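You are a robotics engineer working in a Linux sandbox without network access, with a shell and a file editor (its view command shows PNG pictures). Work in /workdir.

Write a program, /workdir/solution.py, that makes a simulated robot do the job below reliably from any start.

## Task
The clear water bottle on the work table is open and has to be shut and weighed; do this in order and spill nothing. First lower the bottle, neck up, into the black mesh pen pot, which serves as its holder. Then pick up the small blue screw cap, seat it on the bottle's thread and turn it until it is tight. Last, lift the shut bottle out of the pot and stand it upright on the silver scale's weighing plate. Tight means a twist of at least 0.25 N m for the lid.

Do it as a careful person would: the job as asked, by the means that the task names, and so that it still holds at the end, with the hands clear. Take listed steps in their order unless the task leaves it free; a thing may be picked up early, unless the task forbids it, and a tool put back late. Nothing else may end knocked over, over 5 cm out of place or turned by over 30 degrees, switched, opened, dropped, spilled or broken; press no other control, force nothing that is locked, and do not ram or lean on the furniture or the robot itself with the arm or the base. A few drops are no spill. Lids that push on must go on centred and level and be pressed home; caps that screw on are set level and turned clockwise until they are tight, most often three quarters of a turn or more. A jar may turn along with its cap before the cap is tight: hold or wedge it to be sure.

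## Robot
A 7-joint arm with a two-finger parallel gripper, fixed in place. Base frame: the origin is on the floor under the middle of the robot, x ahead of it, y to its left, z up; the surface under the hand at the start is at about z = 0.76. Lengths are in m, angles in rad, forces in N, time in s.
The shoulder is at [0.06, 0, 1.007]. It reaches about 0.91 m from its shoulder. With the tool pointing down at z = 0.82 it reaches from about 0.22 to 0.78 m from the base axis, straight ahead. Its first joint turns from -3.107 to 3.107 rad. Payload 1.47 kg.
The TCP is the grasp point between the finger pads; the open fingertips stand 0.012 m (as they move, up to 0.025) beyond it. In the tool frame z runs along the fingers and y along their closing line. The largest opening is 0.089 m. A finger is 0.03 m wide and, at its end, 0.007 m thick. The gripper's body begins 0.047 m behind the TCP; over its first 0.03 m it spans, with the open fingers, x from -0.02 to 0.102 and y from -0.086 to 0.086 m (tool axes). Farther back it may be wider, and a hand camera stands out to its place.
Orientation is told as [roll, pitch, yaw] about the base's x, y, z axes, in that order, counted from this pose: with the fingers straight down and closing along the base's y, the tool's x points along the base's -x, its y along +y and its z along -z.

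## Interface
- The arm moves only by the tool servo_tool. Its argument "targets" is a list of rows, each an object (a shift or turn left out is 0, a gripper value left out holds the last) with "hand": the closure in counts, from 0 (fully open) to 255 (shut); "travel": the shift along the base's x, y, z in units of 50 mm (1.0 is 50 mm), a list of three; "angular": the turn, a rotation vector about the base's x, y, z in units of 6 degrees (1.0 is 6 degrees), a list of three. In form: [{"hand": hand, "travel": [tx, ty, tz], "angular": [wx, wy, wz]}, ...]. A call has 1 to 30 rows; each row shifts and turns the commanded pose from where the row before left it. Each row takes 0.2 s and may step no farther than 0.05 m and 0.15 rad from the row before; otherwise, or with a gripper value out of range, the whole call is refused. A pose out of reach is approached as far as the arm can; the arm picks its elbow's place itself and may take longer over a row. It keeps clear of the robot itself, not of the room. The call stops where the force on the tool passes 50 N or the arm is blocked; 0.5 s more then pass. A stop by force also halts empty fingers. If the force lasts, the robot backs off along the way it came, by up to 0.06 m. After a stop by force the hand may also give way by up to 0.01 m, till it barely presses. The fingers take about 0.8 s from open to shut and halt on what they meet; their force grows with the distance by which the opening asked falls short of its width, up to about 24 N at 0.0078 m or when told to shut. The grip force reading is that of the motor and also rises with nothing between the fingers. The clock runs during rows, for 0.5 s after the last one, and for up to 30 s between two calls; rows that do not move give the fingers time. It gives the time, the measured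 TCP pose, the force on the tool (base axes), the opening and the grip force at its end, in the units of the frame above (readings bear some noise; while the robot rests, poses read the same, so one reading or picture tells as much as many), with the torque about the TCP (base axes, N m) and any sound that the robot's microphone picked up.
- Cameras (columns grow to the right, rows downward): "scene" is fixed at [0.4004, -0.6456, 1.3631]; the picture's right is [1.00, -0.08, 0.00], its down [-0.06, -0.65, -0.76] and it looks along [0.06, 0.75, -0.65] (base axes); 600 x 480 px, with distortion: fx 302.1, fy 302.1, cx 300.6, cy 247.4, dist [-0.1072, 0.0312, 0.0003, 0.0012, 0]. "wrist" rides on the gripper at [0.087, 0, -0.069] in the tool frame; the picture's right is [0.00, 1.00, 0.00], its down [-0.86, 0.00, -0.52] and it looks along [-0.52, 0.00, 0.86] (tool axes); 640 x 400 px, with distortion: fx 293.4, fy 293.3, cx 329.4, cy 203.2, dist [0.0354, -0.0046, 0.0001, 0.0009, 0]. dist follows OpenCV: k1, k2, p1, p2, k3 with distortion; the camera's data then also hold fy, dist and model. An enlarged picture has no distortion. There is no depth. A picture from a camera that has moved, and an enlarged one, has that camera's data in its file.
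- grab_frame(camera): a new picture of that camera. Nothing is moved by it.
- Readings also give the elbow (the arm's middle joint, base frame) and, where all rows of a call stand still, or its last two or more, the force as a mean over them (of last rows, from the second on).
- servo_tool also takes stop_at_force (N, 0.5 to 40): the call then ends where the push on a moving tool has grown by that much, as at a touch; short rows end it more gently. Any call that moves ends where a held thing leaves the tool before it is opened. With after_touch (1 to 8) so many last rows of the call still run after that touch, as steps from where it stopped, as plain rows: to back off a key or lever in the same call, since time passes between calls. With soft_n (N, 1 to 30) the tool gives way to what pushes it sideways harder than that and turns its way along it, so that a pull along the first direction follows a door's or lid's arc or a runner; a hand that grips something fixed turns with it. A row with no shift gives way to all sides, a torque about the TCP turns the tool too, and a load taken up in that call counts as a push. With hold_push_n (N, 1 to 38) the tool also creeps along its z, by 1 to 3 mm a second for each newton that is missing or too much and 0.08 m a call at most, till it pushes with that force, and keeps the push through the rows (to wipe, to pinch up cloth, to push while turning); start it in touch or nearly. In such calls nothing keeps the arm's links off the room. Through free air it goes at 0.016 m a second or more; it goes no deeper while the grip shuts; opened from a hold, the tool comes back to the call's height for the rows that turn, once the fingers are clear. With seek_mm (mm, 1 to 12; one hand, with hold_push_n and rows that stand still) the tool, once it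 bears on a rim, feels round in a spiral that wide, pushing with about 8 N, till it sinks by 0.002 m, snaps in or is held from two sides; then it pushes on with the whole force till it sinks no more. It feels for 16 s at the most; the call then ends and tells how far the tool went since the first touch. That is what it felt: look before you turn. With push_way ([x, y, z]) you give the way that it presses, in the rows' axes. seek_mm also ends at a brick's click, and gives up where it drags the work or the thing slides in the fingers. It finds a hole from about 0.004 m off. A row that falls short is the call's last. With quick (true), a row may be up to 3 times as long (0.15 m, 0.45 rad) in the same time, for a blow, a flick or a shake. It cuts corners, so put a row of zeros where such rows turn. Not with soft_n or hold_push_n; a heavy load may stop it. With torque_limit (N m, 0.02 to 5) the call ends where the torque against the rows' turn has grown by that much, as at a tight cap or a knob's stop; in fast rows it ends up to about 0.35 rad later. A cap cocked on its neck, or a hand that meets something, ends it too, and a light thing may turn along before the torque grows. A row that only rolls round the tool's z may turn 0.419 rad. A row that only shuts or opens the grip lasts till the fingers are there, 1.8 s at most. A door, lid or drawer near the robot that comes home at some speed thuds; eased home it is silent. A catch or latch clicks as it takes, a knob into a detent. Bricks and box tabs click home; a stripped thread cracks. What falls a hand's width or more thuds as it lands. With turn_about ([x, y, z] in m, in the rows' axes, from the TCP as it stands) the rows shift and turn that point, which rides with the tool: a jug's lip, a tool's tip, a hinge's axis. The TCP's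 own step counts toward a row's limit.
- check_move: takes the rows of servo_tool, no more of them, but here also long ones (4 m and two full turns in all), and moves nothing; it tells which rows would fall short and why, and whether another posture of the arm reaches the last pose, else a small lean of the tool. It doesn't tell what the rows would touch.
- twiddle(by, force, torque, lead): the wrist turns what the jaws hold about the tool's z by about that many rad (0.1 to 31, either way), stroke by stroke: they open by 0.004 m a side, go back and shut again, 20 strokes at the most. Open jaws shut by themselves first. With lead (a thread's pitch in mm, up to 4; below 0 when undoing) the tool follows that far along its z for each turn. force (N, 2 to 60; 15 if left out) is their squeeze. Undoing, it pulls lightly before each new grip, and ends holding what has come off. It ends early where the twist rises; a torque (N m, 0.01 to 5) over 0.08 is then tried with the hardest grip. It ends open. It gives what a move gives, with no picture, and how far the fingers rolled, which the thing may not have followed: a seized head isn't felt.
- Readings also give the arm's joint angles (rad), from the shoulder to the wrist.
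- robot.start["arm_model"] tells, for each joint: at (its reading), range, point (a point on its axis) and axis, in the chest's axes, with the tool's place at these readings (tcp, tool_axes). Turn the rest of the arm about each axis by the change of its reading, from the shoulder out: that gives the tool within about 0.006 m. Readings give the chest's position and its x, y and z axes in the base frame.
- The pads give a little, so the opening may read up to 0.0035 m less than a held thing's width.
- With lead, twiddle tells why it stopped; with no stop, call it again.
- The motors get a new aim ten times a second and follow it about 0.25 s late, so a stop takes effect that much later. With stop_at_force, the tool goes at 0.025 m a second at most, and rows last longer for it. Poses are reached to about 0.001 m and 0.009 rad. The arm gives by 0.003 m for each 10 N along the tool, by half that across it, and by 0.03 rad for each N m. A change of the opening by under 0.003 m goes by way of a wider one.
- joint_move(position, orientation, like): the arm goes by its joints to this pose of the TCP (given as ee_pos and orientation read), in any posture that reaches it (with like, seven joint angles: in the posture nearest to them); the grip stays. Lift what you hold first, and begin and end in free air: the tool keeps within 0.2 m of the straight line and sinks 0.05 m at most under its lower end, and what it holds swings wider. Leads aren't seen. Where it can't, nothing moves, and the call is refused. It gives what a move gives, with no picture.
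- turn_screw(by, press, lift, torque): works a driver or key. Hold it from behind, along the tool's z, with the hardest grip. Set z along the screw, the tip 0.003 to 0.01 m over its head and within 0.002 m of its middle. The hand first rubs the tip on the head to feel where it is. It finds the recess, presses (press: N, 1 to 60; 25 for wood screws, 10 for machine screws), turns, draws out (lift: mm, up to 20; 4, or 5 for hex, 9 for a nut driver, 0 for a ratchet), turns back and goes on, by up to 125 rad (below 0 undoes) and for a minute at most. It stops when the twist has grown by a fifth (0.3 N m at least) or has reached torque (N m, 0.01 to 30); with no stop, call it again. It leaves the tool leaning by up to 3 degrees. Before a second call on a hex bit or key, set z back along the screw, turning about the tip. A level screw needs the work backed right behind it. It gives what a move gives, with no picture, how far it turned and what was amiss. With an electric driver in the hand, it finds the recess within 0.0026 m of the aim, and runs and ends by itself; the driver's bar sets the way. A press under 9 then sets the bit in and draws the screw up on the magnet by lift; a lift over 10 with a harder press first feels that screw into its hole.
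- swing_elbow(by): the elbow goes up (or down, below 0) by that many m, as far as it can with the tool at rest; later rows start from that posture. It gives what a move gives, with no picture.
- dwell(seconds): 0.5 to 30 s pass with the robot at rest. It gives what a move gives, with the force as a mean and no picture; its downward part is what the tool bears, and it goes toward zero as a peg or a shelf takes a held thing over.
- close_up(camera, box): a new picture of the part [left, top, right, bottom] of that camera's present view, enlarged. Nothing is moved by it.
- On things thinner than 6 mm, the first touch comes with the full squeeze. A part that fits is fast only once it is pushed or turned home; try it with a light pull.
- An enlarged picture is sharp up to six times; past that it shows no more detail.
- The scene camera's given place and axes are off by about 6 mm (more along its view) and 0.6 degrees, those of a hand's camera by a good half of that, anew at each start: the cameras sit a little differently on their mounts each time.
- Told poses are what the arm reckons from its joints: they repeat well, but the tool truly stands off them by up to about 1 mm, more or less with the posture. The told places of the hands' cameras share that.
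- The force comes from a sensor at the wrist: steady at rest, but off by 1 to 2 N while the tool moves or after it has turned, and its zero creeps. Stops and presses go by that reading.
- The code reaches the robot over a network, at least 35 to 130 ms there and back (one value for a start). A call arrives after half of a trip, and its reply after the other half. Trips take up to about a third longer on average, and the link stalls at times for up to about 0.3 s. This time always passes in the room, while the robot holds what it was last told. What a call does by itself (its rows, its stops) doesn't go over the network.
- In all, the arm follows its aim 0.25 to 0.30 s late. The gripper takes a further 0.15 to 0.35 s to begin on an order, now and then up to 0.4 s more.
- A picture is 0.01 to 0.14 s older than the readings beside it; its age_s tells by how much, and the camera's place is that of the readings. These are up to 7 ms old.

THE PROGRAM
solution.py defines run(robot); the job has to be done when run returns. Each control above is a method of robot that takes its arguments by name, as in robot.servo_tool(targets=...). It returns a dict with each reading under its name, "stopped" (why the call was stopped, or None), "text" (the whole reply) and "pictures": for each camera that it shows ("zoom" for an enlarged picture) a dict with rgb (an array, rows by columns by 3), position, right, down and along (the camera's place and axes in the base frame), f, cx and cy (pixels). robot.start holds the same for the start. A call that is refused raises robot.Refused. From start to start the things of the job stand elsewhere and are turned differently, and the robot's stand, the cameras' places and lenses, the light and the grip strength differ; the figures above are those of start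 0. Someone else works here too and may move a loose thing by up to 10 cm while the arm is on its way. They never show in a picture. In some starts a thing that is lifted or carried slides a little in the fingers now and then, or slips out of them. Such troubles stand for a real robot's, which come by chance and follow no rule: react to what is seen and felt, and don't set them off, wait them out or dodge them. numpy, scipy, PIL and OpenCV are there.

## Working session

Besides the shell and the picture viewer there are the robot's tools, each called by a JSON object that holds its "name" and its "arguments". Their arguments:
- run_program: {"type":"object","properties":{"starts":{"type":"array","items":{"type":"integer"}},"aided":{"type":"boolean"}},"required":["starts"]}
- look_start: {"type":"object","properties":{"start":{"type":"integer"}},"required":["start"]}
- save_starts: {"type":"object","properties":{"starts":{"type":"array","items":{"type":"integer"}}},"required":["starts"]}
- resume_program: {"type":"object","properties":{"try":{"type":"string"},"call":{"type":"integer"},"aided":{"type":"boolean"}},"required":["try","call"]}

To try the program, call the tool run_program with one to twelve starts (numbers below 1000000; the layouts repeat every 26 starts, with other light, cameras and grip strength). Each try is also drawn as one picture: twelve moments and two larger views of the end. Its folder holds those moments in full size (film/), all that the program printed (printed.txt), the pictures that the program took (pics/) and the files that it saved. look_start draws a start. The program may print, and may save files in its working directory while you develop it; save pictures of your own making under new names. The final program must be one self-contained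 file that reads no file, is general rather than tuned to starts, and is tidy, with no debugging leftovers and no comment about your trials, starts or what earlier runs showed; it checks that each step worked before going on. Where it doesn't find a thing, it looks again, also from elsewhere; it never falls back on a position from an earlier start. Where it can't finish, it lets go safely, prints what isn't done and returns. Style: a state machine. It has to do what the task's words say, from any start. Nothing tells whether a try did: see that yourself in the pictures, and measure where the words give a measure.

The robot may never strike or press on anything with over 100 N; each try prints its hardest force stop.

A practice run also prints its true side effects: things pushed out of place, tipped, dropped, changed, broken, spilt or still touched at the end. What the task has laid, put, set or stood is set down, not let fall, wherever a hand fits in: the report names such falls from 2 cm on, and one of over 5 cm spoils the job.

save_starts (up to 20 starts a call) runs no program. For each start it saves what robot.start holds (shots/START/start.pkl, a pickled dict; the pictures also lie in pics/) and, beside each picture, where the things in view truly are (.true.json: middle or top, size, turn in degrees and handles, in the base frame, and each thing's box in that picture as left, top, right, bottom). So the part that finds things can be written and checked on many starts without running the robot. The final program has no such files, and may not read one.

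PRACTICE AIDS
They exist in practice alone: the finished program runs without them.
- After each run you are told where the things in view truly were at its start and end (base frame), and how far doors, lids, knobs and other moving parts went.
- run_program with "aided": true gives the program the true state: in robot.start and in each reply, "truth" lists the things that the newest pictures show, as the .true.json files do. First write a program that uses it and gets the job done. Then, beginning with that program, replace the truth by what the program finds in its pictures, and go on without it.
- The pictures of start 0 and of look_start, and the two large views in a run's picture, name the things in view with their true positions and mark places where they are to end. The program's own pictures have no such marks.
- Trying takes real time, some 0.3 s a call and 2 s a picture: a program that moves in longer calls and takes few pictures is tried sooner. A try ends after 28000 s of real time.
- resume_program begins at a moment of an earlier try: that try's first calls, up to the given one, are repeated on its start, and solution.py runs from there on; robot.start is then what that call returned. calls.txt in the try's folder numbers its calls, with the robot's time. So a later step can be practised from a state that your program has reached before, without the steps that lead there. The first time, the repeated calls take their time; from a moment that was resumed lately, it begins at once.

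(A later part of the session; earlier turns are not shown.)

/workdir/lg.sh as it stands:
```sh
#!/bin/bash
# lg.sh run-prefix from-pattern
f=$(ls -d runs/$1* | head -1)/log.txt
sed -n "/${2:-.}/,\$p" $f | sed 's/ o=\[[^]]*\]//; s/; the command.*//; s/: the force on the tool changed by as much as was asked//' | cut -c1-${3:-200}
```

{"name": "run_program", "arguments": {"starts": [93,94,95,96,97,98,99,100,101,102,103,79], "aided": true}}

```text
start 93: the program ran to its end; ended at 173 s after 126 calls; force stops 0; side effects: none; picture: runs/030_start93/film.png
truly, at the start (base frame, m): water bottle middle [0.103, 0.734, 0.866], turned -75.0 degrees; pen pot middle [0.208, 0.523, 0.809], turned -13.0 degrees; kitchen scale pan top [0.495, 0.518, 0.778], turned 0.0 degrees; lid middle [0.215, 0.43, 0.766], turned 0.0 degrees; kitchen scale tare button middle [0.55, 0.414, 0.779], slid to -0.0 (shut 0.0, open 0.002); kitchen scale middle [0.495, 0.5, 0.769], turned 0.0 degrees
truly, at the end (base frame, m): water bottle middle [0.495, 0.517, 0.884], turned -138.0 degrees; pen pot middle [0.208, 0.524, 0.809], turned -16.0 degrees; kitchen scale pan top [0.495, 0.518, 0.778], turned 0.0 degrees; lid middle [0.495, 0.517, 0.988], turned 139.0 degrees; kitchen scale middle [0.495, 0.5, 0.769], turned 0.0 degrees; kitchen scale tare button middle [0.55, 0.414, 0.779], slid to -0.0 (shut 0.0, open 0.002); top blank left front flap middle [0.638, 0.556, 0.783], turned to -0.0 degrees (shut 90.0, open 0.0); second blank left front flap middle [0.638, 0.556, 0.782], turned to -0.0 degrees (shut 90.0, open 0.0); third blank left front flap middle [0.637, 0.557, 0.781], turned to -0.0 degrees (shut 90.0, open 0.0); fourth blank left front flap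 middle [0.637, 0.556, 0.781], turned to -0.0 degrees (shut 90.0, open 0.0); seventh blank left front flap middle [0.635, 0.558, 0.778], turned to -0.0 degrees (shut 90.0, open 0.0); eleventh blank left front flap middle [0.63, 0.557, 0.775], turned to -0.0 degrees (shut 90.0, open 0.0); twelfth blank left front flap middle [0.63, 0.557, 0.774], turned to -0.0 degrees (shut 90.0, open 0.0); ninth blank left front flap middle [0.634, 0.557, 0.777], turned to -0.0 degrees (shut 90.0, open 0.0); thirteenth blank left front flap middle [0.63, 0.557, 0.774], turned to -0.0 degrees (shut 90.0, open 0.0); fourteenth blank left front flap middle [0.629, 0.557, 0.773], turned to -0.0 degrees (shut 90.0, open 0.0)
truly, parts that move: kitchen scale tare button slides from 0 (shut) to 2 (open) mm: -0 at the start, -0 to -0 on the way, -0 at the end; kraft box right lip tab turns from 90 (shut) to 0 (open) degrees: 90 at the start, 90 to 90 on the way, 90 at the end; kraft box right lid flap turns from 90 (shut) to 0 (open) degrees: 77 at the start, 77 to 77 on the way, 77 at the end; kraft box lid lip turns from 90 (shut) to 0 (open) degrees: 79 at the start, 79 to 79 on the way, 79 at the end; kraft box lid turns from 90 (shut) to 0 (open) degrees: 90.6 at the start, 90.6 to 90.6 on the way, 90.6 at the end; kraft box right side wall turns from 90 (shut) to 0 (open) degrees: 90 at the start, 90 to 90 on the way, 90 at the end; kraft box front wall turns from 90 (shut) to 0 (open) degrees: 90.5 at the start, 90.5 to 90.5 on the way, 90.5 at the end; kraft box left lid flap turns from 90 (shut) to 0 (open) degrees: 77 at the start, 77 to 77 on the way, 77 at the end
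Done: the bottle is shut tight and stands on the scale.

start 94: the program ran to its end; ended at 181 s after 126 calls; force stops 0; side effects: none; picture: runs/030_start94/film.png
truly, at the start (base frame, m): water bottle middle [-0.009, 0.643, 0.866], turned -14.0 degrees; pen pot middle [0.258, 0.581, 0.809], turned -168.0 degrees; kitchen scale pan top [0.38, 0.427, 0.778], turned 0.0 degrees; kitchen scale middle [0.38, 0.409, 0.769], turned 0.0 degrees; kitchen scale tare button middle [0.435, 0.323, 0.779], slid to -0.0 (shut 0.0, open 0.002)
truly, at the end (base frame, m): water bottle middle [0.377, 0.427, 0.884], turned -71.0 degrees; pen pot middle [0.259, 0.582, 0.809], turned -170.0 degrees; lid middle [0.377, 0.427, 0.988], turned 124.0 degrees; kitchen scale middle [0.38, 0.409, 0.769], turned 0.0 degrees; kitchen scale tare button middle [0.435, 0.323, 0.779], slid to -0.0 (shut 0.0, open 0.002); top blank left front flap middle [0.638, 0.556, 0.783], turned to -0.0 degrees (shut 90.0, open 0.0); third blank left front flap middle [0.637, 0.557, 0.781], turned to -0.0 degrees (shut 90.0, open 0.0); eleventh blank left front flap middle [0.63, 0.557, 0.775], turned to -0.0 degrees (shut 90.0, open 0.0); nineteenth blank left front flap middle [0.623, 0.557, 0.769], turned to -0.0 degrees (shut 90.0, open 0.0); twenty-ninth blank left front flap middle [0.617, 0.548, 0.761], turned to 0.0 degrees (shut 90.0, open 0.0); seventh blank left front flap middle [0.635, 0.558, 0.778], turned to -0.0 degrees (shut 90.0, open 0.0); twenty-sixth blank left front flap middle [0.616, 0.556, 0.763], turned to 0.0 degrees (shut 90.0, open 0.0); thirteenth blank left front flap middle [0.63, 0.557, 0.774], turned to -0.0 degrees (shut 90.0, open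 0.0); fifteenth blank left front flap middle [0.628, 0.558, 0.772], turned to -0.0 degrees (shut 90.0, open 0.0); twenty-second blank left front flap middle [0.62, 0.558, 0.767], turned to -0.0 degrees (shut 90.0, open 0.0)
truly, parts that move: kitchen scale tare button slides from 0 (shut) to 2 (open) mm: -0 at the start, -0 to -0 on the way, -0 at the end; kraft box right lip tab turns from 90 (shut) to 0 (open) degrees: 90 at the start, 90 to 90 on the way, 90 at the end; kraft box right lid flap turns from 90 (shut) to 0 (open) degrees: 77 at the start, 77 to 77 on the way, 77 at the end; kraft box right side wall turns from 90 (shut) to 0 (open) degrees: 90 at the start, 90 to 90 on the way, 90 at the end; kraft box lid turns from 90 (shut) to 0 (open) degrees: 90.6 at the start, 90.6 to 90.6 on the way, 90.6 at the end; kraft box lid lip turns from 90 (shut) to 0 (open) degrees: 79 at the start, 79 to 79 on the way, 79 at the end; kraft box front wall turns from 90 (shut) to 0 (open) degrees: 90.5 at the start, 90.5 to 90.5 on the way, 90.5 at the end; kraft box left lid flap turns from 90 (shut) to 0 (open) degrees: 77 at the start, 77 to 77 on the way, 77 at the end
Done: the bottle is shut tight and stands on the scale.

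start 95: the program ran to its end; ended at 183 s after 134 calls; force stops 0; side effects: none; picture: runs/030_start95/film.png
truly, at the start (base frame, m): water bottle middle [0.566, -0.078, 0.866], turned -40.0 degrees; pen pot middle [0.522, -0.196, 0.809], turned -19.0 degrees; kitchen scale pan top [0.344, -0.38, 0.778], turned -90.0 degrees; kitchen scale middle [0.326, -0.38, 0.769], turned -90.0 degrees; kitchen scale tare button middle [0.24, -0.435, 0.779], slid to -0.0 (shut 0.0, open 0.002); lid middle [0.256, -0.1, 0.766], turned -90.0 degrees
truly, at the end (base frame, m): water bottle middle [0.345, -0.379, 0.884], turned -103.0 degrees; pen pot middle [0.525, -0.197, 0.809], turned -21.0 degrees; lid middle [0.345, -0.379, 0.988], turned 39.0 degrees; kitchen scale middle [0.326, -0.38, 0.769], turned -90.0 degrees; kitchen scale tare button middle [0.24, -0.435, 0.779], slid to -0.0 (shut 0.0, open 0.002); twenty-ninth blank left front flap middle [0.497, -0.617, 0.761], turned to 0.0 degrees (shut 90.0, open 0.0)
truly, parts that move: kitchen scale tare button slides from 0 (shut) to 2 (open) mm: -0 at the start, -0 to -0 on the way, -0 at the end; kraft box right lid flap turns from 90 (shut) to 0 (open) degrees: 77 at the start, 77 to 77 on the way, 77 at the end; kraft box right lip tab turns from 90 (shut) to 0 (open) degrees: 90 at the start, 90 to 90 on the way, 90 at the end; kraft box right side wall turns from 90 (shut) to 0 (open) degrees: 90 at the start, 90 to 90 on the way, 90 at the end; kraft box lid turns from 90 (shut) to 0 (open) degrees: 90.6 at the start, 90.6 to 90.6 on the way, 90.6 at the end; kraft box lid lip turns from 90 (shut) to 0 (open) degrees: 79 at the start, 79 to 79 on the way, 79 at the end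; kraft box front wall turns from 90 (shut) to 0 (open) degrees: 90.5 at the start, 90.5 to 90.5 on the way, 90.5 at the end; kraft box left lid flap turns from 90 (shut) to 0 (open) degrees: 77 at the start, 77 to 77 on the way, 77 at the end
Done: the bottle is shut tight and stands on the scale.

start 96: the program ran to its end; ended at 176 s after 126 calls; force stops 0; side effects: none; picture: runs/030_start96/film.png
truly, at the start (base frame, m): water bottle middle [0.633, -0.044, 0.866], turned 81.0 degrees; pen pot middle [0.49, -0.163, 0.809], turned 129.0 degrees; kitchen scale pan top [0.41, -0.38, 0.778], turned -90.0 degrees; kitchen scale middle [0.392, -0.38, 0.769], turned -90.0 degrees; kitchen scale tare button middle [0.306, -0.435, 0.779], slid to -0.0 (shut 0.0, open 0.002)
truly, at the end (base frame, m): water bottle middle [0.41, -0.377, 0.884], turned 24.0 degrees; pen pot middle [0.492, -0.164, 0.809], turned 126.0 degrees; kitchen scale pan top [0.41, -0.38, 0.778], turned -90.0 degrees; lid middle [0.41, -0.377, 0.988], turned 54.0 degrees; kitchen scale middle [0.392, -0.38, 0.769], turned -90.0 degrees; kitchen scale tare button middle [0.306, -0.435, 0.779], slid to -0.0 (shut 0.0, open 0.002); top blank left front flap middle [0.505, -0.638, 0.783], turned to -0.0 degrees (shut 90.0, open 0.0); second blank left front flap middle [0.506, -0.638, 0.782], turned to -0.0 degrees (shut 90.0, open 0.0); third blank left front flap middle [0.507, -0.637, 0.781], turned to -0.0 degrees (shut 90.0, open 0.0); eleventh blank left front flap middle [0.507, -0.63, 0.775], turned to -0.0 degrees (shut 90.0, open 0.0); fifth blank left front flap middle [0.506, -0.637, 0.78], turned to -0.0 degrees (shut 90.0, open 0.0); nineteenth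 blank left front flap middle [0.507, -0.623, 0.769], turned to -0.0 degrees (shut 90.0, open 0.0); seventh blank left front flap middle [0.507, -0.635, 0.778], turned to -0.0 degrees (shut 90.0, open 0.0); twenty-sixth blank left front flap middle [0.506, -0.616, 0.763], turned to 0.0 degrees (shut 90.0, open 0.0); fifteenth blank left front flap middle [0.508, -0.628, 0.772], turned to -0.0 degrees (shut 90.0, open 0.0); twenty-ninth blank left front flap middle [0.497, -0.617, 0.761], turned to 0.0 degrees (shut 90.0, open 0.0)
truly, parts that move: kitchen scale tare button slides from 0 (shut) to 2 (open) mm: -0 at the start, -0 to -0 on the way, -0 at the end; kraft box right lid flap turns from 90 (shut) to 0 (open) degrees: 77 at the start, 77 to 77 on the way, 77 at the end; kraft box right lip tab turns from 90 (shut) to 0 (open) degrees: 90 at the start, 90 to 90 on the way, 90 at the end; kraft box right side wall turns from 90 (shut) to 0 (open) degrees: 90 at the start, 90 to 90 on the way, 90 at the end; kraft box lid turns from 90 (shut) to 0 (open) degrees: 90.6 at the start, 90.6 to 90.6 on the way, 90.6 at the end; kraft box lid lip turns from 90 (shut) to 0 (open) degrees: 79 at the start, 79 to 79 on the way, 79 at the end; kraft box front wall turns from 90 (shut) to 0 (open) degrees: 90.5 at the start, 90.5 to 90.5 on the way, 90.5 at the end; kraft box left lid flap turns from 90 (shut) to 0 (open) degrees: 77 at the start, 77 to 77 on the way, 77 at the end
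Done: the bottle is shut tight and stands on the scale.

start 97: the program ran to its end; ended at 198 s after 145 calls; force stops 0; side effects: none; picture: runs/030_start97/film.png
truly, at the start (base frame, m): water bottle middle [0.378, 0.458, 0.866], turned -122.0 degrees; pen pot middle [0.536, 0.399, 0.809], turned 162.0 degrees; kitchen scale pan top [0.611, 0.074, 0.778], turned -45.0 degrees
truly, at the end (base frame, m): water bottle middle [0.609, 0.073, 0.884], turned 172.0 degrees; pen pot middle [0.537, 0.399, 0.809], turned 160.0 degrees; kitchen scale pan top [0.611, 0.074, 0.778], turned -45.0 degrees; lid middle [0.609, 0.073, 0.988], turned 77.0 degrees; kitchen scale middle [0.598, 0.061, 0.769], turned -45.0 degrees; kitchen scale tare button middle [0.576, -0.039, 0.779], slid to -0.0 (shut 0.0, open 0.002); top blank left front flap middle [0.879, -0.023, 0.783], turned to -0.0 degrees (shut 90.0, open 0.0); eleventh blank left front flap middle [0.875, -0.016, 0.775], turned to -0.0 degrees (shut 90.0, open 0.0); nineteenth blank left front flap middle [0.869, -0.011, 0.769], turned to -0.0 degrees (shut 90.0, open 0.0); seventh blank left front flap middle [0.879, -0.019, 0.778], turned to -0.0 degrees (shut 90.0, open 0.0); twenty-ninth blank left front flap middle [0.859, -0.013, 0.761], turned to 0.0 degrees (shut 90.0, open 0.0); twenty-sixth blank left front flap middle [0.864, -0.007, 0.763], turned to 0.0 degrees (shut 90.0, open 0.0); bottom blank left front flap middle [0.858, -0.013, 0.76], turned to 0.0 degrees (shut 90.0, open 0.0); twenty-second blank left front flap middle [0.869, -0.008, 0.767], turned to -0.0 degrees (shut 90.0, open 0.0)
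truly, parts that move: kraft box right lip tab turns from 90 (shut) to 0 (open) degrees: 90 at the start, 90 to 90 on the way, 90 at the end; kraft box lid lip turns from 90 (shut) to 0 (open) degrees: 79 at the start, 79 to 79 on the way, 79 at the end; kraft box right lid flap turns from 90 (shut) to 0 (open) degrees: 77 at the start, 77 to 77 on the way, 77 at the end; kraft box lid turns from 90 (shut) to 0 (open) degrees: 90.6 at the start, 90.6 to 90.6 on the way, 90.6 at the end; kraft box front wall turns from 90 (shut) to 0 (open) degrees: 90.5 at the start, 90.5 to 90.5 on the way, 90.5 at the end; kraft box right side wall turns from 90 (shut) to 0 (open) degrees: 90 at the start, 90 to 90 on the way, 90 at the end; kraft box left lid flap turns from 90 (shut) to 0 (open) degrees: 77 at the start, 77 to 77 on the way, 77 at the end; kitchen scale tare button slides from 0 (shut) to 2 (open) mm: -0 at the start, -0 to -0 on the way, -0 at the end
take_bottle: stopped in row 9: the held thing left the tool; the commanded pose is now the measured one
Done: the bottle is shut tight and stands on the scale.

start 98: the program ran to its end; ended at 211 s after 154 calls; force stops 0; side effects: none; picture: runs/030_start98/film.png
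truly, at the start (base frame, m): water bottle middle [0.047, 0.555, 0.866], turned 78.0 degrees; pen pot middle [0.205, 0.744, 0.809], turned 152.0 degrees; kitchen scale pan top [0.537, 0.518, 0.778], turned 0.0 degrees; lid middle [0.257, 0.43, 0.766], turned 0.0 degrees
truly, at the end (base frame, m): water bottle middle [0.537, 0.518, 0.884], turned 20.0 degrees; pen pot middle [0.205, 0.745, 0.809], turned 150.0 degrees; lid middle [0.537, 0.518, 0.988], turned 104.0 degrees; kitchen scale middle [0.537, 0.5, 0.769], turned 0.0 degrees; kitchen scale tare button middle [0.592, 0.414, 0.779], slid to -0.0 (shut 0.0, open 0.002); top blank left front flap middle [0.688, 0.556, 0.783], turned to -0.0 degrees (shut 90.0, open 0.0); second blank left front flap middle [0.688, 0.556, 0.782], turned to -0.0 degrees (shut 90.0, open 0.0); third blank left front flap middle [0.687, 0.557, 0.781], turned to -0.0 degrees (shut 90.0, open 0.0); fourth blank left front flap middle [0.687, 0.556, 0.781], turned to -0.0 degrees (shut 90.0, open 0.0); fifth blank left front flap middle [0.686, 0.557, 0.78], turned to -0.0 degrees (shut 90.0, open 0.0); sixth blank left front flap middle [0.686, 0.556, 0.779], turned to -0.0 degrees (shut 90.0, open 0.0); seventh blank left front flap middle [0.685, 0.558, 0.778], turned to -0.0 degrees (shut 90.0, open 0.0); eleventh blank left front flap middle [0.68, 0.557, 0.775], turned to -0.0 degrees (shut 90.0, open 0.0); eighth blank left front flap middle [0.685, 0.558, 0.777], turned to -0.0 degrees (shut 90.0, open 0.0); twelfth blank left front flap middle [0.68, 0.557, 0.774], turned to -0.0 degrees (shut 90.0, open 0.0); ninth blank left front flap middle [0.684, 0.557, 0.777], turned to -0.0 degrees (shut 90.0, open 0.0)
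truly, parts that move: kraft box lid lip turns from 90 (shut) to 0 (open) degrees: 79 at the start, 79 to 79 on the way, 79 at the end; kraft box front wall turns from 90 (shut) to 0 (open) degrees: 90.5 at the start, 90.5 to 90.5 on the way, 90.5 at the end; kraft box lid turns from 90 (shut) to 0 (open) degrees: 90.6 at the start, 90.6 to 90.6 on the way, 90.6 at the end; kraft box right lid flap turns from 90 (shut) to 0 (open) degrees: 77 at the start, 77 to 77 on the way, 77 at the end; kraft box right side wall turns from 90 (shut) to 0 (open) degrees: 90 at the start, 90 to 90 on the way, 90 at the end; kraft box left lid flap turns from 90 (shut) to 0 (open) degrees: 77 at the start, 77 to 77 on the way, 77 at the end; kraft box right lip tab turns from 90 (shut) to 0 (open) degrees: 90 at the start, 90 to 90 on the way, 90 at the end; kraft box right front flap turns from 90 (shut) to 0 (open) degrees: 90 at the start, 90 to 90 on the way, 90 at the end
Done: the bottle is shut tight and stands on the scale.

start 99: the program ran to its end; ended at 128 s after 54 calls; force stops 0; side effects: none; picture: runs/030_start99/film.png
truly, at the start (base frame, m): water bottle middle [0.018, 0.618, 0.866], turned 145.0 degrees; pen pot middle [0.159, 0.603, 0.809], turned -29.0 degrees; kitchen scale pan top [0.38, 0.429, 0.778], turned 0.0 degrees; kraft box lid lip middle [-0.18, 0.658, 0.824], turned to 79.0 degrees (shut 90.0, open 0.0); kraft box left lip tab middle [-0.267, 0.674, 0.821], turned to 90.0 degrees (shut 90.0, open 0.0); kraft box front wall middle [-0.18, 0.664, 0.801], turned to 90.5 degrees (shut 90.0, open 0.0); kraft box lid middle [-0.18, 0.72, 0.843], turned to 90.6 degrees (shut 90.0, open 0.0); kraft box left lid flap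 middle [-0.272, 0.72, 0.827], turned to 77.0 degrees (shut 90.0, open 0.0)
truly, at the end (base frame, m): water bottle middle [0.018, 0.618, 0.866], turned 145.0 degrees; pen pot middle [0.159, 0.603, 0.809], turned -29.0 degrees; kitchen scale pan top [0.38, 0.429, 0.778], turned 0.0 degrees
truly, parts that move: kraft box lid lip turns from 90 (shut) to 0 (open) degrees: 79 at the start, 79 to 79 on the way, 79 at the end; kraft box left lip tab turns from 90 (shut) to 0 (open) degrees: 90 at the start, 90 to 90 on the way, 90 at the end; kraft box front wall turns from 90 (shut) to 0 (open) degrees: 90.5 at the start, 90.5 to 90.5 on the way, 90.5 at the end; kraft box lid turns from 90 (shut) to 0 (open) degrees: 90.6 at the start, 90.6 to 90.6 on the way, 90.6 at the end; kraft box left lid flap turns from 90 (shut) to 0 (open) degrees: 77 at the start, 77 to 77 on the way, 77 at the end
survey: a pose is out of reach
survey: a pose is out of reach
survey: a pose is out of reach
survey: a pose is out of reach
survey: a pose is out of reach
survey: a pose is out of reach
survey: a pose is out of reach
survey: a pose is out of reach
survey: a pose is out of reach
survey: a pose is out of reach
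survey: a pose is out of reach
survey: a pose is out of reach
survey: a pose is out of reach
survey: a pose is out of reach
survey: a pose is out of reach
survey: a pose is out of reach
survey: a pose is out of reach
survey: a pose is out of reach
Not done: the bottle is not in the pot; the cap is not on its thread; the cap is not run down; the cap is not tight; the bottle is not on the scale.

start 100: the program ran to its end; ended at 180 s after 125 calls; force stops 0; side effects: none; picture: runs/030_start100/film.png
truly, at the start (base frame, m): water bottle middle [0.589, 0.051, 0.866], turned 59.0 degrees; pen pot middle [0.641, -0.119, 0.809], turned 32.0 degrees; kitchen scale pan top [0.404, -0.38, 0.778], turned -90.0 degrees
truly, at the end (base frame, m): water bottle middle [0.404, -0.378, 0.884], turned -5.0 degrees; pen pot middle [0.642, -0.12, 0.809], turned 30.0 degrees; lid middle [0.404, -0.378, 0.988], turned 41.0 degrees; kitchen scale middle [0.386, -0.38, 0.769], turned -90.0 degrees; kitchen scale tare button middle [0.3, -0.435, 0.779], slid to -0.0 (shut 0.0, open 0.002); top blank left front flap middle [0.555, -0.638, 0.783], turned to -0.0 degrees (shut 90.0, open 0.0); eleventh blank left front flap middle [0.557, -0.63, 0.775], turned to -0.0 degrees (shut 90.0, open 0.0); twenty-ninth blank left front flap middle [0.547, -0.617, 0.761], turned to 0.0 degrees (shut 90.0, open 0.0); nineteenth blank left front flap middle [0.557, -0.623, 0.769], turned to -0.0 degrees (shut 90.0, open 0.0); twenty-sixth blank left front flap middle [0.556, -0.616, 0.763], turned to 0.0 degrees (shut 90.0, open 0.0); twenty-second blank left front flap middle [0.558, -0.62, 0.767], turned to -0.0 degrees (shut 90.0, open 0.0)
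truly, parts that move: kraft box right lid flap turns from 90 (shut) to 0 (open) degrees: 77 at the start, 77 to 77 on the way, 77 at the end; kraft box lid lip turns from 90 (shut) to 0 (open) degrees: 79 at the start, 79 to 79 on the way, 79 at the end; kraft box lid turns from 90 (shut) to 0 (open) degrees: 90.6 at the start, 90.6 to 90.6 on the way, 90.6 at the end; kraft box right side wall turns from 90 (shut) to 0 (open) degrees: 90 at the start, 90 to 90 on the way, 90 at the end; kraft box front wall turns from 90 (shut) to 0 (open) degrees: 90.5 at the start, 90.5 to 90.5 on the way, 90.5 at the end; kraft box left lid flap turns from 90 (shut) to 0 (open) degrees: 77 at the start, 77 to 77 on the way, 77 at the end; kraft box right lip tab turns from 90 (shut) to 0 (open) degrees: 90 at the start, 90 to 90 on the way, 90 at the end; kraft box right front flap turns from 90 (shut) to 0 (open) degrees: 90 at the start, 90 to 90 on the way, 90 at the end
Done: the bottle is shut tight and stands on the scale.

start 101: the program ran to its end; ended at 199 s after 143 calls; force stops 0; side effects: none; picture: runs/030_start101/film.png
truly, at the start (base frame, m): water bottle middle [0.58, -0.017, 0.866], turned -86.0 degrees; pen pot middle [0.576, -0.122, 0.809], turned -10.0 degrees; kitchen scale pan top [0.468, -0.44, 0.778], turned -90.0 degrees; lid middle [0.38, -0.16, 0.766], turned -90.0 degrees; kitchen scale middle [0.45, -0.44, 0.769], turned -90.0 degrees; kitchen scale tare button middle [0.364, -0.495, 0.779], slid to -0.0 (shut 0.0, open 0.002)
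truly, at the end (base frame, m): water bottle middle [0.468, -0.435, 0.884], turned -173.0 degrees; pen pot middle [0.577, -0.119, 0.809], turned -15.0 degrees; lid middle [0.468, -0.435, 0.988], turned 14.0 degrees; kitchen scale middle [0.45, -0.44, 0.769], turned -90.0 degrees; kitchen scale tare button middle [0.364, -0.495, 0.779], slid to -0.0 (shut 0.0, open 0.002); top blank left front flap middle [0.506, -0.638, 0.783], turned to -0.0 degrees (shut 90.0, open 0.0); third blank left front flap middle [0.507, -0.637, 0.781], turned to -0.0 degrees (shut 90.0, open 0.0); seventh blank left front flap middle [0.508, -0.635, 0.778], turned to -0.0 degrees (shut 90.0, open 0.0); eleventh blank left front flap middle [0.507, -0.63, 0.775], turned to -0.0 degrees (shut 90.0, open 0.0); fifteenth blank left front flap middle [0.508, -0.628, 0.772], turned to -0.0 degrees (shut 90.0, open 0.0); nineteenth blank left front flap middle [0.507, -0.623, 0.769], turned to -0.0 degrees (shut 90.0, open 0.0); twenty-second blank left front flap middle [0.508, -0.62, 0.767], turned to -0.0 degrees (shut 90.0, open 0.0); twenty-sixth blank left front flap middle [0.506, -0.616, 0.763], turned to 0.0 degrees (shut 90.0, open 0.0); twenty-ninth blank left front flap middle [0.498, -0.617, 0.761], turned to 0.0 degrees (shut 90.0, open 0.0); twenty-ninth blank left side wall middle [0.596, -0.616, 0.761], turned to -0.0 degrees (shut 90.0, open 0.0); bottom blank left side wall middle [0.595, -0.616, 0.76], turned to 0.0 degrees (shut 90.0, open 0.0)
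truly, parts that move: kitchen scale tare button slides from 0 (shut) to 2 (open) mm: -0 at the start, -0 to -0 on the way, -0 at the end; kraft box right lip tab turns from 90 (shut) to 0 (open) degrees: 90 at the start, 90 to 90 on the way, 90 at the end; kraft box right lid flap turns from 90 (shut) to 0 (open) degrees: 77 at the start, 77 to 77 on the way, 77 at the end; kraft box lid lip turns from 90 (shut) to 0 (open) degrees: 79 at the start, 79 to 79 on the way, 79 at the end; kraft box lid turns from 90 (shut) to 0 (open) degrees: 90.6 at the start, 90.6 to 90.6 on the way, 90.6 at the end; kraft box front wall turns from 90 (shut) to 0 (open) degrees: 90.5 at the start, 90.5 to 90.5 on the way, 90.5 at the end; kraft box right side wall turns from 90 (shut) to 0 (open) degrees: 90 at the start, 90 to 90 on the way, 90 at the end; kraft box left lid flap turns from 90 (shut) to 0 (open) degrees: 77 at the start, 77 to 77 on the way, 77 at the end
Done: the bottle is shut tight and stands on the scale.

start 102: the program ran to its end; ended at 718 s after 423 calls; force stops 0; side effects: none; picture: runs/030_start102/film.png
truly, at the start (base frame, m): water bottle middle [-0.006, 0.55, 0.866], turned 2.0 degrees; pen pot middle [0.192, 0.595, 0.809], turned -11.0 degrees; kitchen scale pan top [0.38, 0.412, 0.778], turned 0.0 degrees; kitchen scale middle [0.38, 0.394, 0.769], turned 0.0 degrees; lid middle [0.1, 0.324, 0.766], turned 0.0 degrees; kitchen scale tare button middle [0.435, 0.308, 0.779], slid to -0.0 (shut 0.0, open 0.002)
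truly, at the end (base frame, m): water bottle middle [0.182, 0.595, 0.87], turned -84.0 degrees; pen pot middle [0.186, 0.596, 0.809], turned -22.0 degrees; kitchen scale pan top [0.38, 0.412, 0.778], turned 0.0 degrees
truly, parts that move: kitchen scale tare button slides from 0 (shut) to 2 (open) mm: -0 at the start, -0 to -0 on the way, -0 at the end; kraft box right lip tab turns from 90 (shut) to 0 (open) degrees: 90 at the start, 90 to 90 on the way, 90 at the end; kraft box right lid flap turns from 90 (shut) to 0 (open) degrees: 77 at the start, 77 to 77 on the way, 77 at the end; kraft box lid lip turns from 90 (shut) to 0 (open) degrees: 79 at the start, 79 to 79 on the way, 79 at the end; kraft box right side wall turns from 90 (shut) to 0 (open) degrees: 90 at the start, 90 to 90 on the way, 90 at the end; kraft box lid turns from 90 (shut) to 0 (open) degrees: 90.6 at the start, 90.6 to 90.6 on the way, 90.6 at the end; kraft box front wall turns from 90 (shut) to 0 (open) degrees: 90.5 at the start, 90.5 to 90.5 on the way, 90.5 at the end; kraft box left lid flap turns from 90 (shut) to 0 (open) degrees: 77 at the start, 77 to 77 on the way, 77 at the end
seat_cap: stopped in row 13: the held thing left the tool; the commanded pose is now the measured one
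seat_cap: the cap does not take the thread
recover: stopped in row 2: the held thing left the tool; the commanded pose is now the measured one
take_cap: stopped in row 7: the held thing left the tool; the commanded pose is now the measured one
seat_cap: stopped in row 1: the held thing left the tool; the commanded pose is now the measured one
seat_cap: the cap does not take the thread
recover: stopped in row 14: the held thing left the tool; the commanded pose is now the measured one
seat_cap: the cap does not take the thread
Not done: the cap is not on its thread; the cap is not run down; the cap is not tight; the bottle is not on the scale.

start 103: the program ran to its end; ended at 215 s after 153 calls; force stops 0; side effects: none; picture: runs/030_start103/film.png
truly, at the start (base frame, m): water bottle middle [0.083, 0.649, 0.866], turned -24.0 degrees; pen pot middle [0.266, 0.663, 0.809], turned -175.0 degrees; kitchen scale pan top [0.451, 0.518, 0.778], turned 0.0 degrees; lid middle [0.171, 0.43, 0.766], turned 0.0 degrees
truly, at the end (base frame, m): water bottle middle [0.452, 0.518, 0.884], turned -78.0 degrees; pen pot middle [0.268, 0.664, 0.809], turned -178.0 degrees; lid middle [0.452, 0.518, 0.988], turned 110.0 degrees; kitchen scale middle [0.451, 0.5, 0.769], turned 0.0 degrees; kitchen scale tare button middle [0.506, 0.414, 0.779], slid to -0.0 (shut 0.0, open 0.002); top blank left front flap middle [0.638, 0.556, 0.783], turned to -0.0 degrees (shut 90.0, open 0.0); third blank left front flap middle [0.637, 0.557, 0.781], turned to -0.0 degrees (shut 90.0, open 0.0); eleventh blank left front flap middle [0.63, 0.557, 0.775], turned to -0.0 degrees (shut 90.0, open 0.0); seventh blank left front flap middle [0.635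, 0.558, 0.778], turned to -0.0 degrees (shut 90.0, open 0.0); nineteenth blank left front flap middle [0.623, 0.557, 0.769], turned to -0.0 degrees (shut 90.0, open 0.0); fifteenth blank left front flap middle [0.628, 0.558, 0.772], turned to -0.0 degrees (shut 90.0, open 0.0); twenty-second blank left front flap middle [0.62, 0.558, 0.767], turned to -0.0 degrees (shut 90.0, open 0.0); twenty-sixth blank left front flap middle [0.616, 0.556, 0.763], turned to 0.0 degrees (shut 90.0, open 0.0); twenty-seventh blank left front flap middle [0.616, 0.556, 0.763], turned to 0.0 degrees (shut 90.0, open 0.0); twenty-ninth blank left front flap middle [0.617, 0.548, 0.761], turned to 0.0 degrees (shut 90.0, open 0.0); top blank left side wall middle [0.645, 0.654, 0.783], turned to -0.0 degrees (shut 90.0, open 0.0)
truly, parts that move: kraft box right lip tab turns from 90 (shut) to 0 (open) degrees: 90 at the start, 90 to 90 on the way, 90 at the end; kraft box right lid flap turns from 90 (shut) to 0 (open) degrees: 77 at the start, 77 to 77 on the way, 77 at the end; kraft box lid lip turns from 90 (shut) to 0 (open) degrees: 79 at the start, 79 to 79 on the way, 79 at the end; kraft box right side wall turns from 90 (shut) to 0 (open) degrees: 90 at the start, 90 to 90 on the way, 90 at the end; kraft box lid turns from 90 (shut) to 0 (open) degrees: 90.6 at the start, 90.6 to 90.6 on the way, 90.6 at the end; kraft box front wall turns from 90 (shut) to 0 (open) degrees: 90.5 at the start, 90.5 to 90.5 on the way, 90.5 at the end; kraft box left lid flap turns from 90 (shut) to 0 (open) degrees: 77 at the start, 77 to 77 on the way, 77 at the end; kraft box left lip tab turns from 90 (shut) to 0 (open) degrees: 90 at the start, 90 to 90 on the way, 90 at the end
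take_bottle: the bottle did not come up with the hand
Done: the bottle is shut tight and stands on the scale.

start 79: the program ran to its end; ended at 177 s after 125 calls; force stops 0; side effects: none; picture: runs/030_start79/film.png
truly, at the start (base frame, m): water bottle middle [0.355, 0.449, 0.866], turned 13.0 degrees; pen pot middle [0.61, 0.304, 0.809], turned -59.0 degrees; kitchen scale pan top [0.583, 0.046, 0.778], turned -45.0 degrees; kraft box lid lip middle [0.349, 0.604, 0.824], turned to 79.0 degrees (shut 90.0, open 0.0)
truly, at the end (base frame, m): water bottle middle [0.584, 0.05, 0.884], turned -60.0 degrees; pen pot middle [0.609, 0.305, 0.809], turned -61.0 degrees; lid middle [0.584, 0.05, 0.988], turned 71.0 degrees; kitchen scale middle [0.571, 0.033, 0.769], turned -45.0 degrees; kitchen scale tare button middle [0.549, -0.066, 0.779], slid to -0.0 (shut 0.0, open 0.002); top blank left front flap middle [0.879, -0.023, 0.783], turned to -0.0 degrees (shut 90.0, open 0.0); third blank left front flap middle [0.88, -0.021, 0.781], turned to -0.0 degrees (shut 90.0, open 0.0); eleventh blank left front flap middle [0.875, -0.016, 0.775], turned to -0.0 degrees (shut 90.0, open 0.0); twenty-ninth blank left front flap middle [0.859, -0.013, 0.761], turned to 0.0 degrees (shut 90.0, open 0.0); nineteenth blank left front flap middle [0.869, -0.011, 0.769], turned to -0.0 degrees (shut 90.0, open 0.0); twenty-sixth blank left front flap middle [0.864, -0.007, 0.763], turned to 0.0 degrees (shut 90.0, open 0.0); seventh blank left front flap middle [0.879, -0.019, 0.778], turned to -0.0 degrees (shut 90.0, open 0.0); thirteenth blank left front flap middle [0.874, -0.016, 0.774], turned to -0.0 degrees (shut 90.0, open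 0.0); fifteenth blank left front flap middle [0.874, -0.014, 0.772], turned to -0.0 degrees (shut 90.0, open 0.0); twenty-second blank left front flap middle [0.869, -0.008, 0.767], turned to -0.0 degrees (shut 90.0, open 0.0)
truly, parts that move: kraft box lid lip turns from 90 (shut) to 0 (open) degrees: 79 at the start, 79 to 79 on the way, 79 at the end; kraft box right lip tab turns from 90 (shut) to 0 (open) degrees: 90 at the start, 90 to 90 on the way, 90 at the end; kraft box right lid flap turns from 90 (shut) to 0 (open) degrees: 77 at the start, 77 to 77 on the way, 77 at the end; kraft box lid turns from 90 (shut) to 0 (open) degrees: 90.6 at the start, 90.6 to 90.6 on the way, 90.6 at the end; kraft box front wall turns from 90 (shut) to 0 (open) degrees: 90.5 at the start, 90.5 to 90.5 on the way, 90.5 at the end; kraft box right side wall turns from 90 (shut) to 0 (open) degrees: 90 at the start, 90 to 90 on the way, 90 at the end; kraft box left lid flap turns from 90 (shut) to 0 (open) degrees: 77 at the start, 77 to 77 on the way, 77 at the end; kraft box left lip tab turns from 90 (shut) to 0 (open) degrees: 90 at the start, 90 to 90 on the way, 90 at the end
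Done: the bottle is shut tight and stands on the scale.
```

```bash
cd /workdir && python summ.py 030; ./lg.sh 030_start99 . 330 | head -24; grep -n -m1 "out of reach" runs/030_start99/log.txt | cut -c1-500
```

```text
030     79 L 1 t=177 F=26 turn 248+14 pot 1mm -2° pan [  1   4 106] t0 seats 1  |  
030     93 L15 t=173 F=26 turn 248+12 pot 1mm -3° pan [  0  -1 106] t0 seats 1  |  
030     94 L16 t=180 F=27 turn 245+16 pot 1mm -2° pan [ -3   0 106] t0 seats 1  |  
030     95 L17 t=183 F=28 turn 244+15 pot 3mm -2° pan [  1   1 106] t0 seats 2  |  
030     96 L18 t=176 F=27 turn 247+13 pot 2mm -3° pan [  0   3 106] t0 seats 1  |  
030     97 L19 t=198 F=25 turn 247+12 pot 1mm -2° pan [ -2  -1 106] t0 seats 1 {'take_bottle': 2} | take_bottle: the held thing left the tool 
030     98 L20 t=211 F=25 turn 246+14 pot 1mm -2° pan [  0   0 106] t0 seats 1  |  
030     99 L21 t=128 F=6 turn 0+0 pot 0mm 0° pan [-362  189   88] t0 seats 0  | survey: a pose is out of reach / survey: a pose is out of reach / survey: a pose is out of reach / survey: a pose is out of reach / survey: a pose is out of reach / survey: a pose is out of reach / survey: a pose is out of reach / survey: a pose is out of reach / survey: a pose is out of reach / survey: a pose is out of reach / survey: a pose is out of reach / survey: a pose is out of reach / survey: a pose is out of reach / survey: a pose is out of reach / survey: a pose is out of reach / survey: a pose is out of reach / survey: a pose is out of reach / survey: a pose is out of reach / Not done: the bottle is not in the pot; the cap is not on its thread;  FAILED
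030    100 L22 t=180 F=26 turn 244+16 pot 1mm -2° pan [  0   2 106] t0 seats 1  |  
030    101 L23 t=199 F=27 turn 249+14 pot 3mm -5° pan [  0   5 106] t0 seats 1 {'tighten': 2} |  
030    102 L24 t=718 F=15 turn 0+0 pot 6mm -11° pan [-198  183   92] t0 seats 18 {'take_cap': 6, 'seat_cap': 5} | seat_cap: the held thing left the tool / seat_cap: the cap does not take the thread / recover: the held thing left the tool / take_cap: the held thing left the tool / seat_cap: the held thing left the tool / seat_cap: the cap does not take the thread / recover: the held thing left the tool / seat_cap: the cap does not take the thread / Not done: the cap is not on its thread; the cap is not run down; the c FAILED
030    103 L25 t=215 F=25 turn 246+12 pot 2mm -3° pan [  1   0 106] t0 seats 1 {'take_bottle': 2} | take_bottle: the bottle did not come up with the hand 
      TRUE bottle [0.018, 0.618, 0.866] y145.0 t0 ; en pot [0.159, 0.603, 0.809] y-29.0 t0 ; le pan [0.38, 0.429, 0.778] y0.0 tNone
STATE survey
    spot pot 1.37@[0.146 0.622] 0.68@[-0.234  0.202]
    spot cap 1.63@[0.088 0.358] 0.26@[-0.82   0.652]
    spot scale 2.00@[0.371 0.446] 0.25@[-0.915  0.623]
    spot pot 1.09@[0.156 0.604] 0.63@[0.15  0.708]
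    spot cap 1.31@[0.094 0.34 ] 0.44@[0.042 0.622]
    spot scale 1.77@[0.383 0.428] 0.37@[0.325 0.434]
  1 joint n0  t=4 p=[0.1632 0.3654 1.2796] F=[2.9 4.2 2.4] T=[-0.64  0.47  0.12] w=0.0888 g=0.1
    spot bottle 1.74@[0.014 0.62 ] 0.64@[0.034 0.602]
    spot pot 1.19@[0.154 0.606] 0.78@[0.158 0.584]
    spot cap 1.54@[0.096 0.342] 0.11@[-0.05   0.704]
    spot scale 2.65@[0.378 0.429] 0.64@[-0.223  0.738]
  3 servo n5  t=8 p=[0.039  0.3791 1.2797] F=[2.2 4.2 2. ] T=[-0.61  0.32  0.22] w=0.0888 g=0.1 out of reach, approached as far as the arm can: row 5 (row 5: the arm would meet the robot's body; s
PRINT survey: a pose is out of reach
STATE recover
STATE survey
    spot pot 1.37@[0.146 0.622] 0.68@[-0.234  0.202]
    spot cap 1.63@[0.088 0.358] 0.26@[-0.82   0.652]
    spot scale 2.00@[0.371 0.446] 0.25@[-0.915  0.623]
    spot pot 1.09@[0.156 0.604] 0.63@[0.15  0.708]
    spot cap 1.31@[0.094 0.34 ] 0.44@[0.042 0.622]
    spot scale 1.77@[0.383 0.428] 0.37@[0.325 0.434]
  4 joint n0  t=11 p=[0.1632 0.3655 1.2798] F=[3.  4.3 2.3] T=[-0.64  0.48  0.16] w=0.0888 g=0.0
14:  3 servo n5  t=8 p=[0.039  0.3791 1.2797] o=[ 0.     0.621 -1.516] F=[2.2 4.2 2. ] T=[-0.61  0.32  0.22] w=0.0888 g=0.1 out of reach, approached as far as the arm can: row 5 (row 5: the arm would meet the robot's body; s
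```

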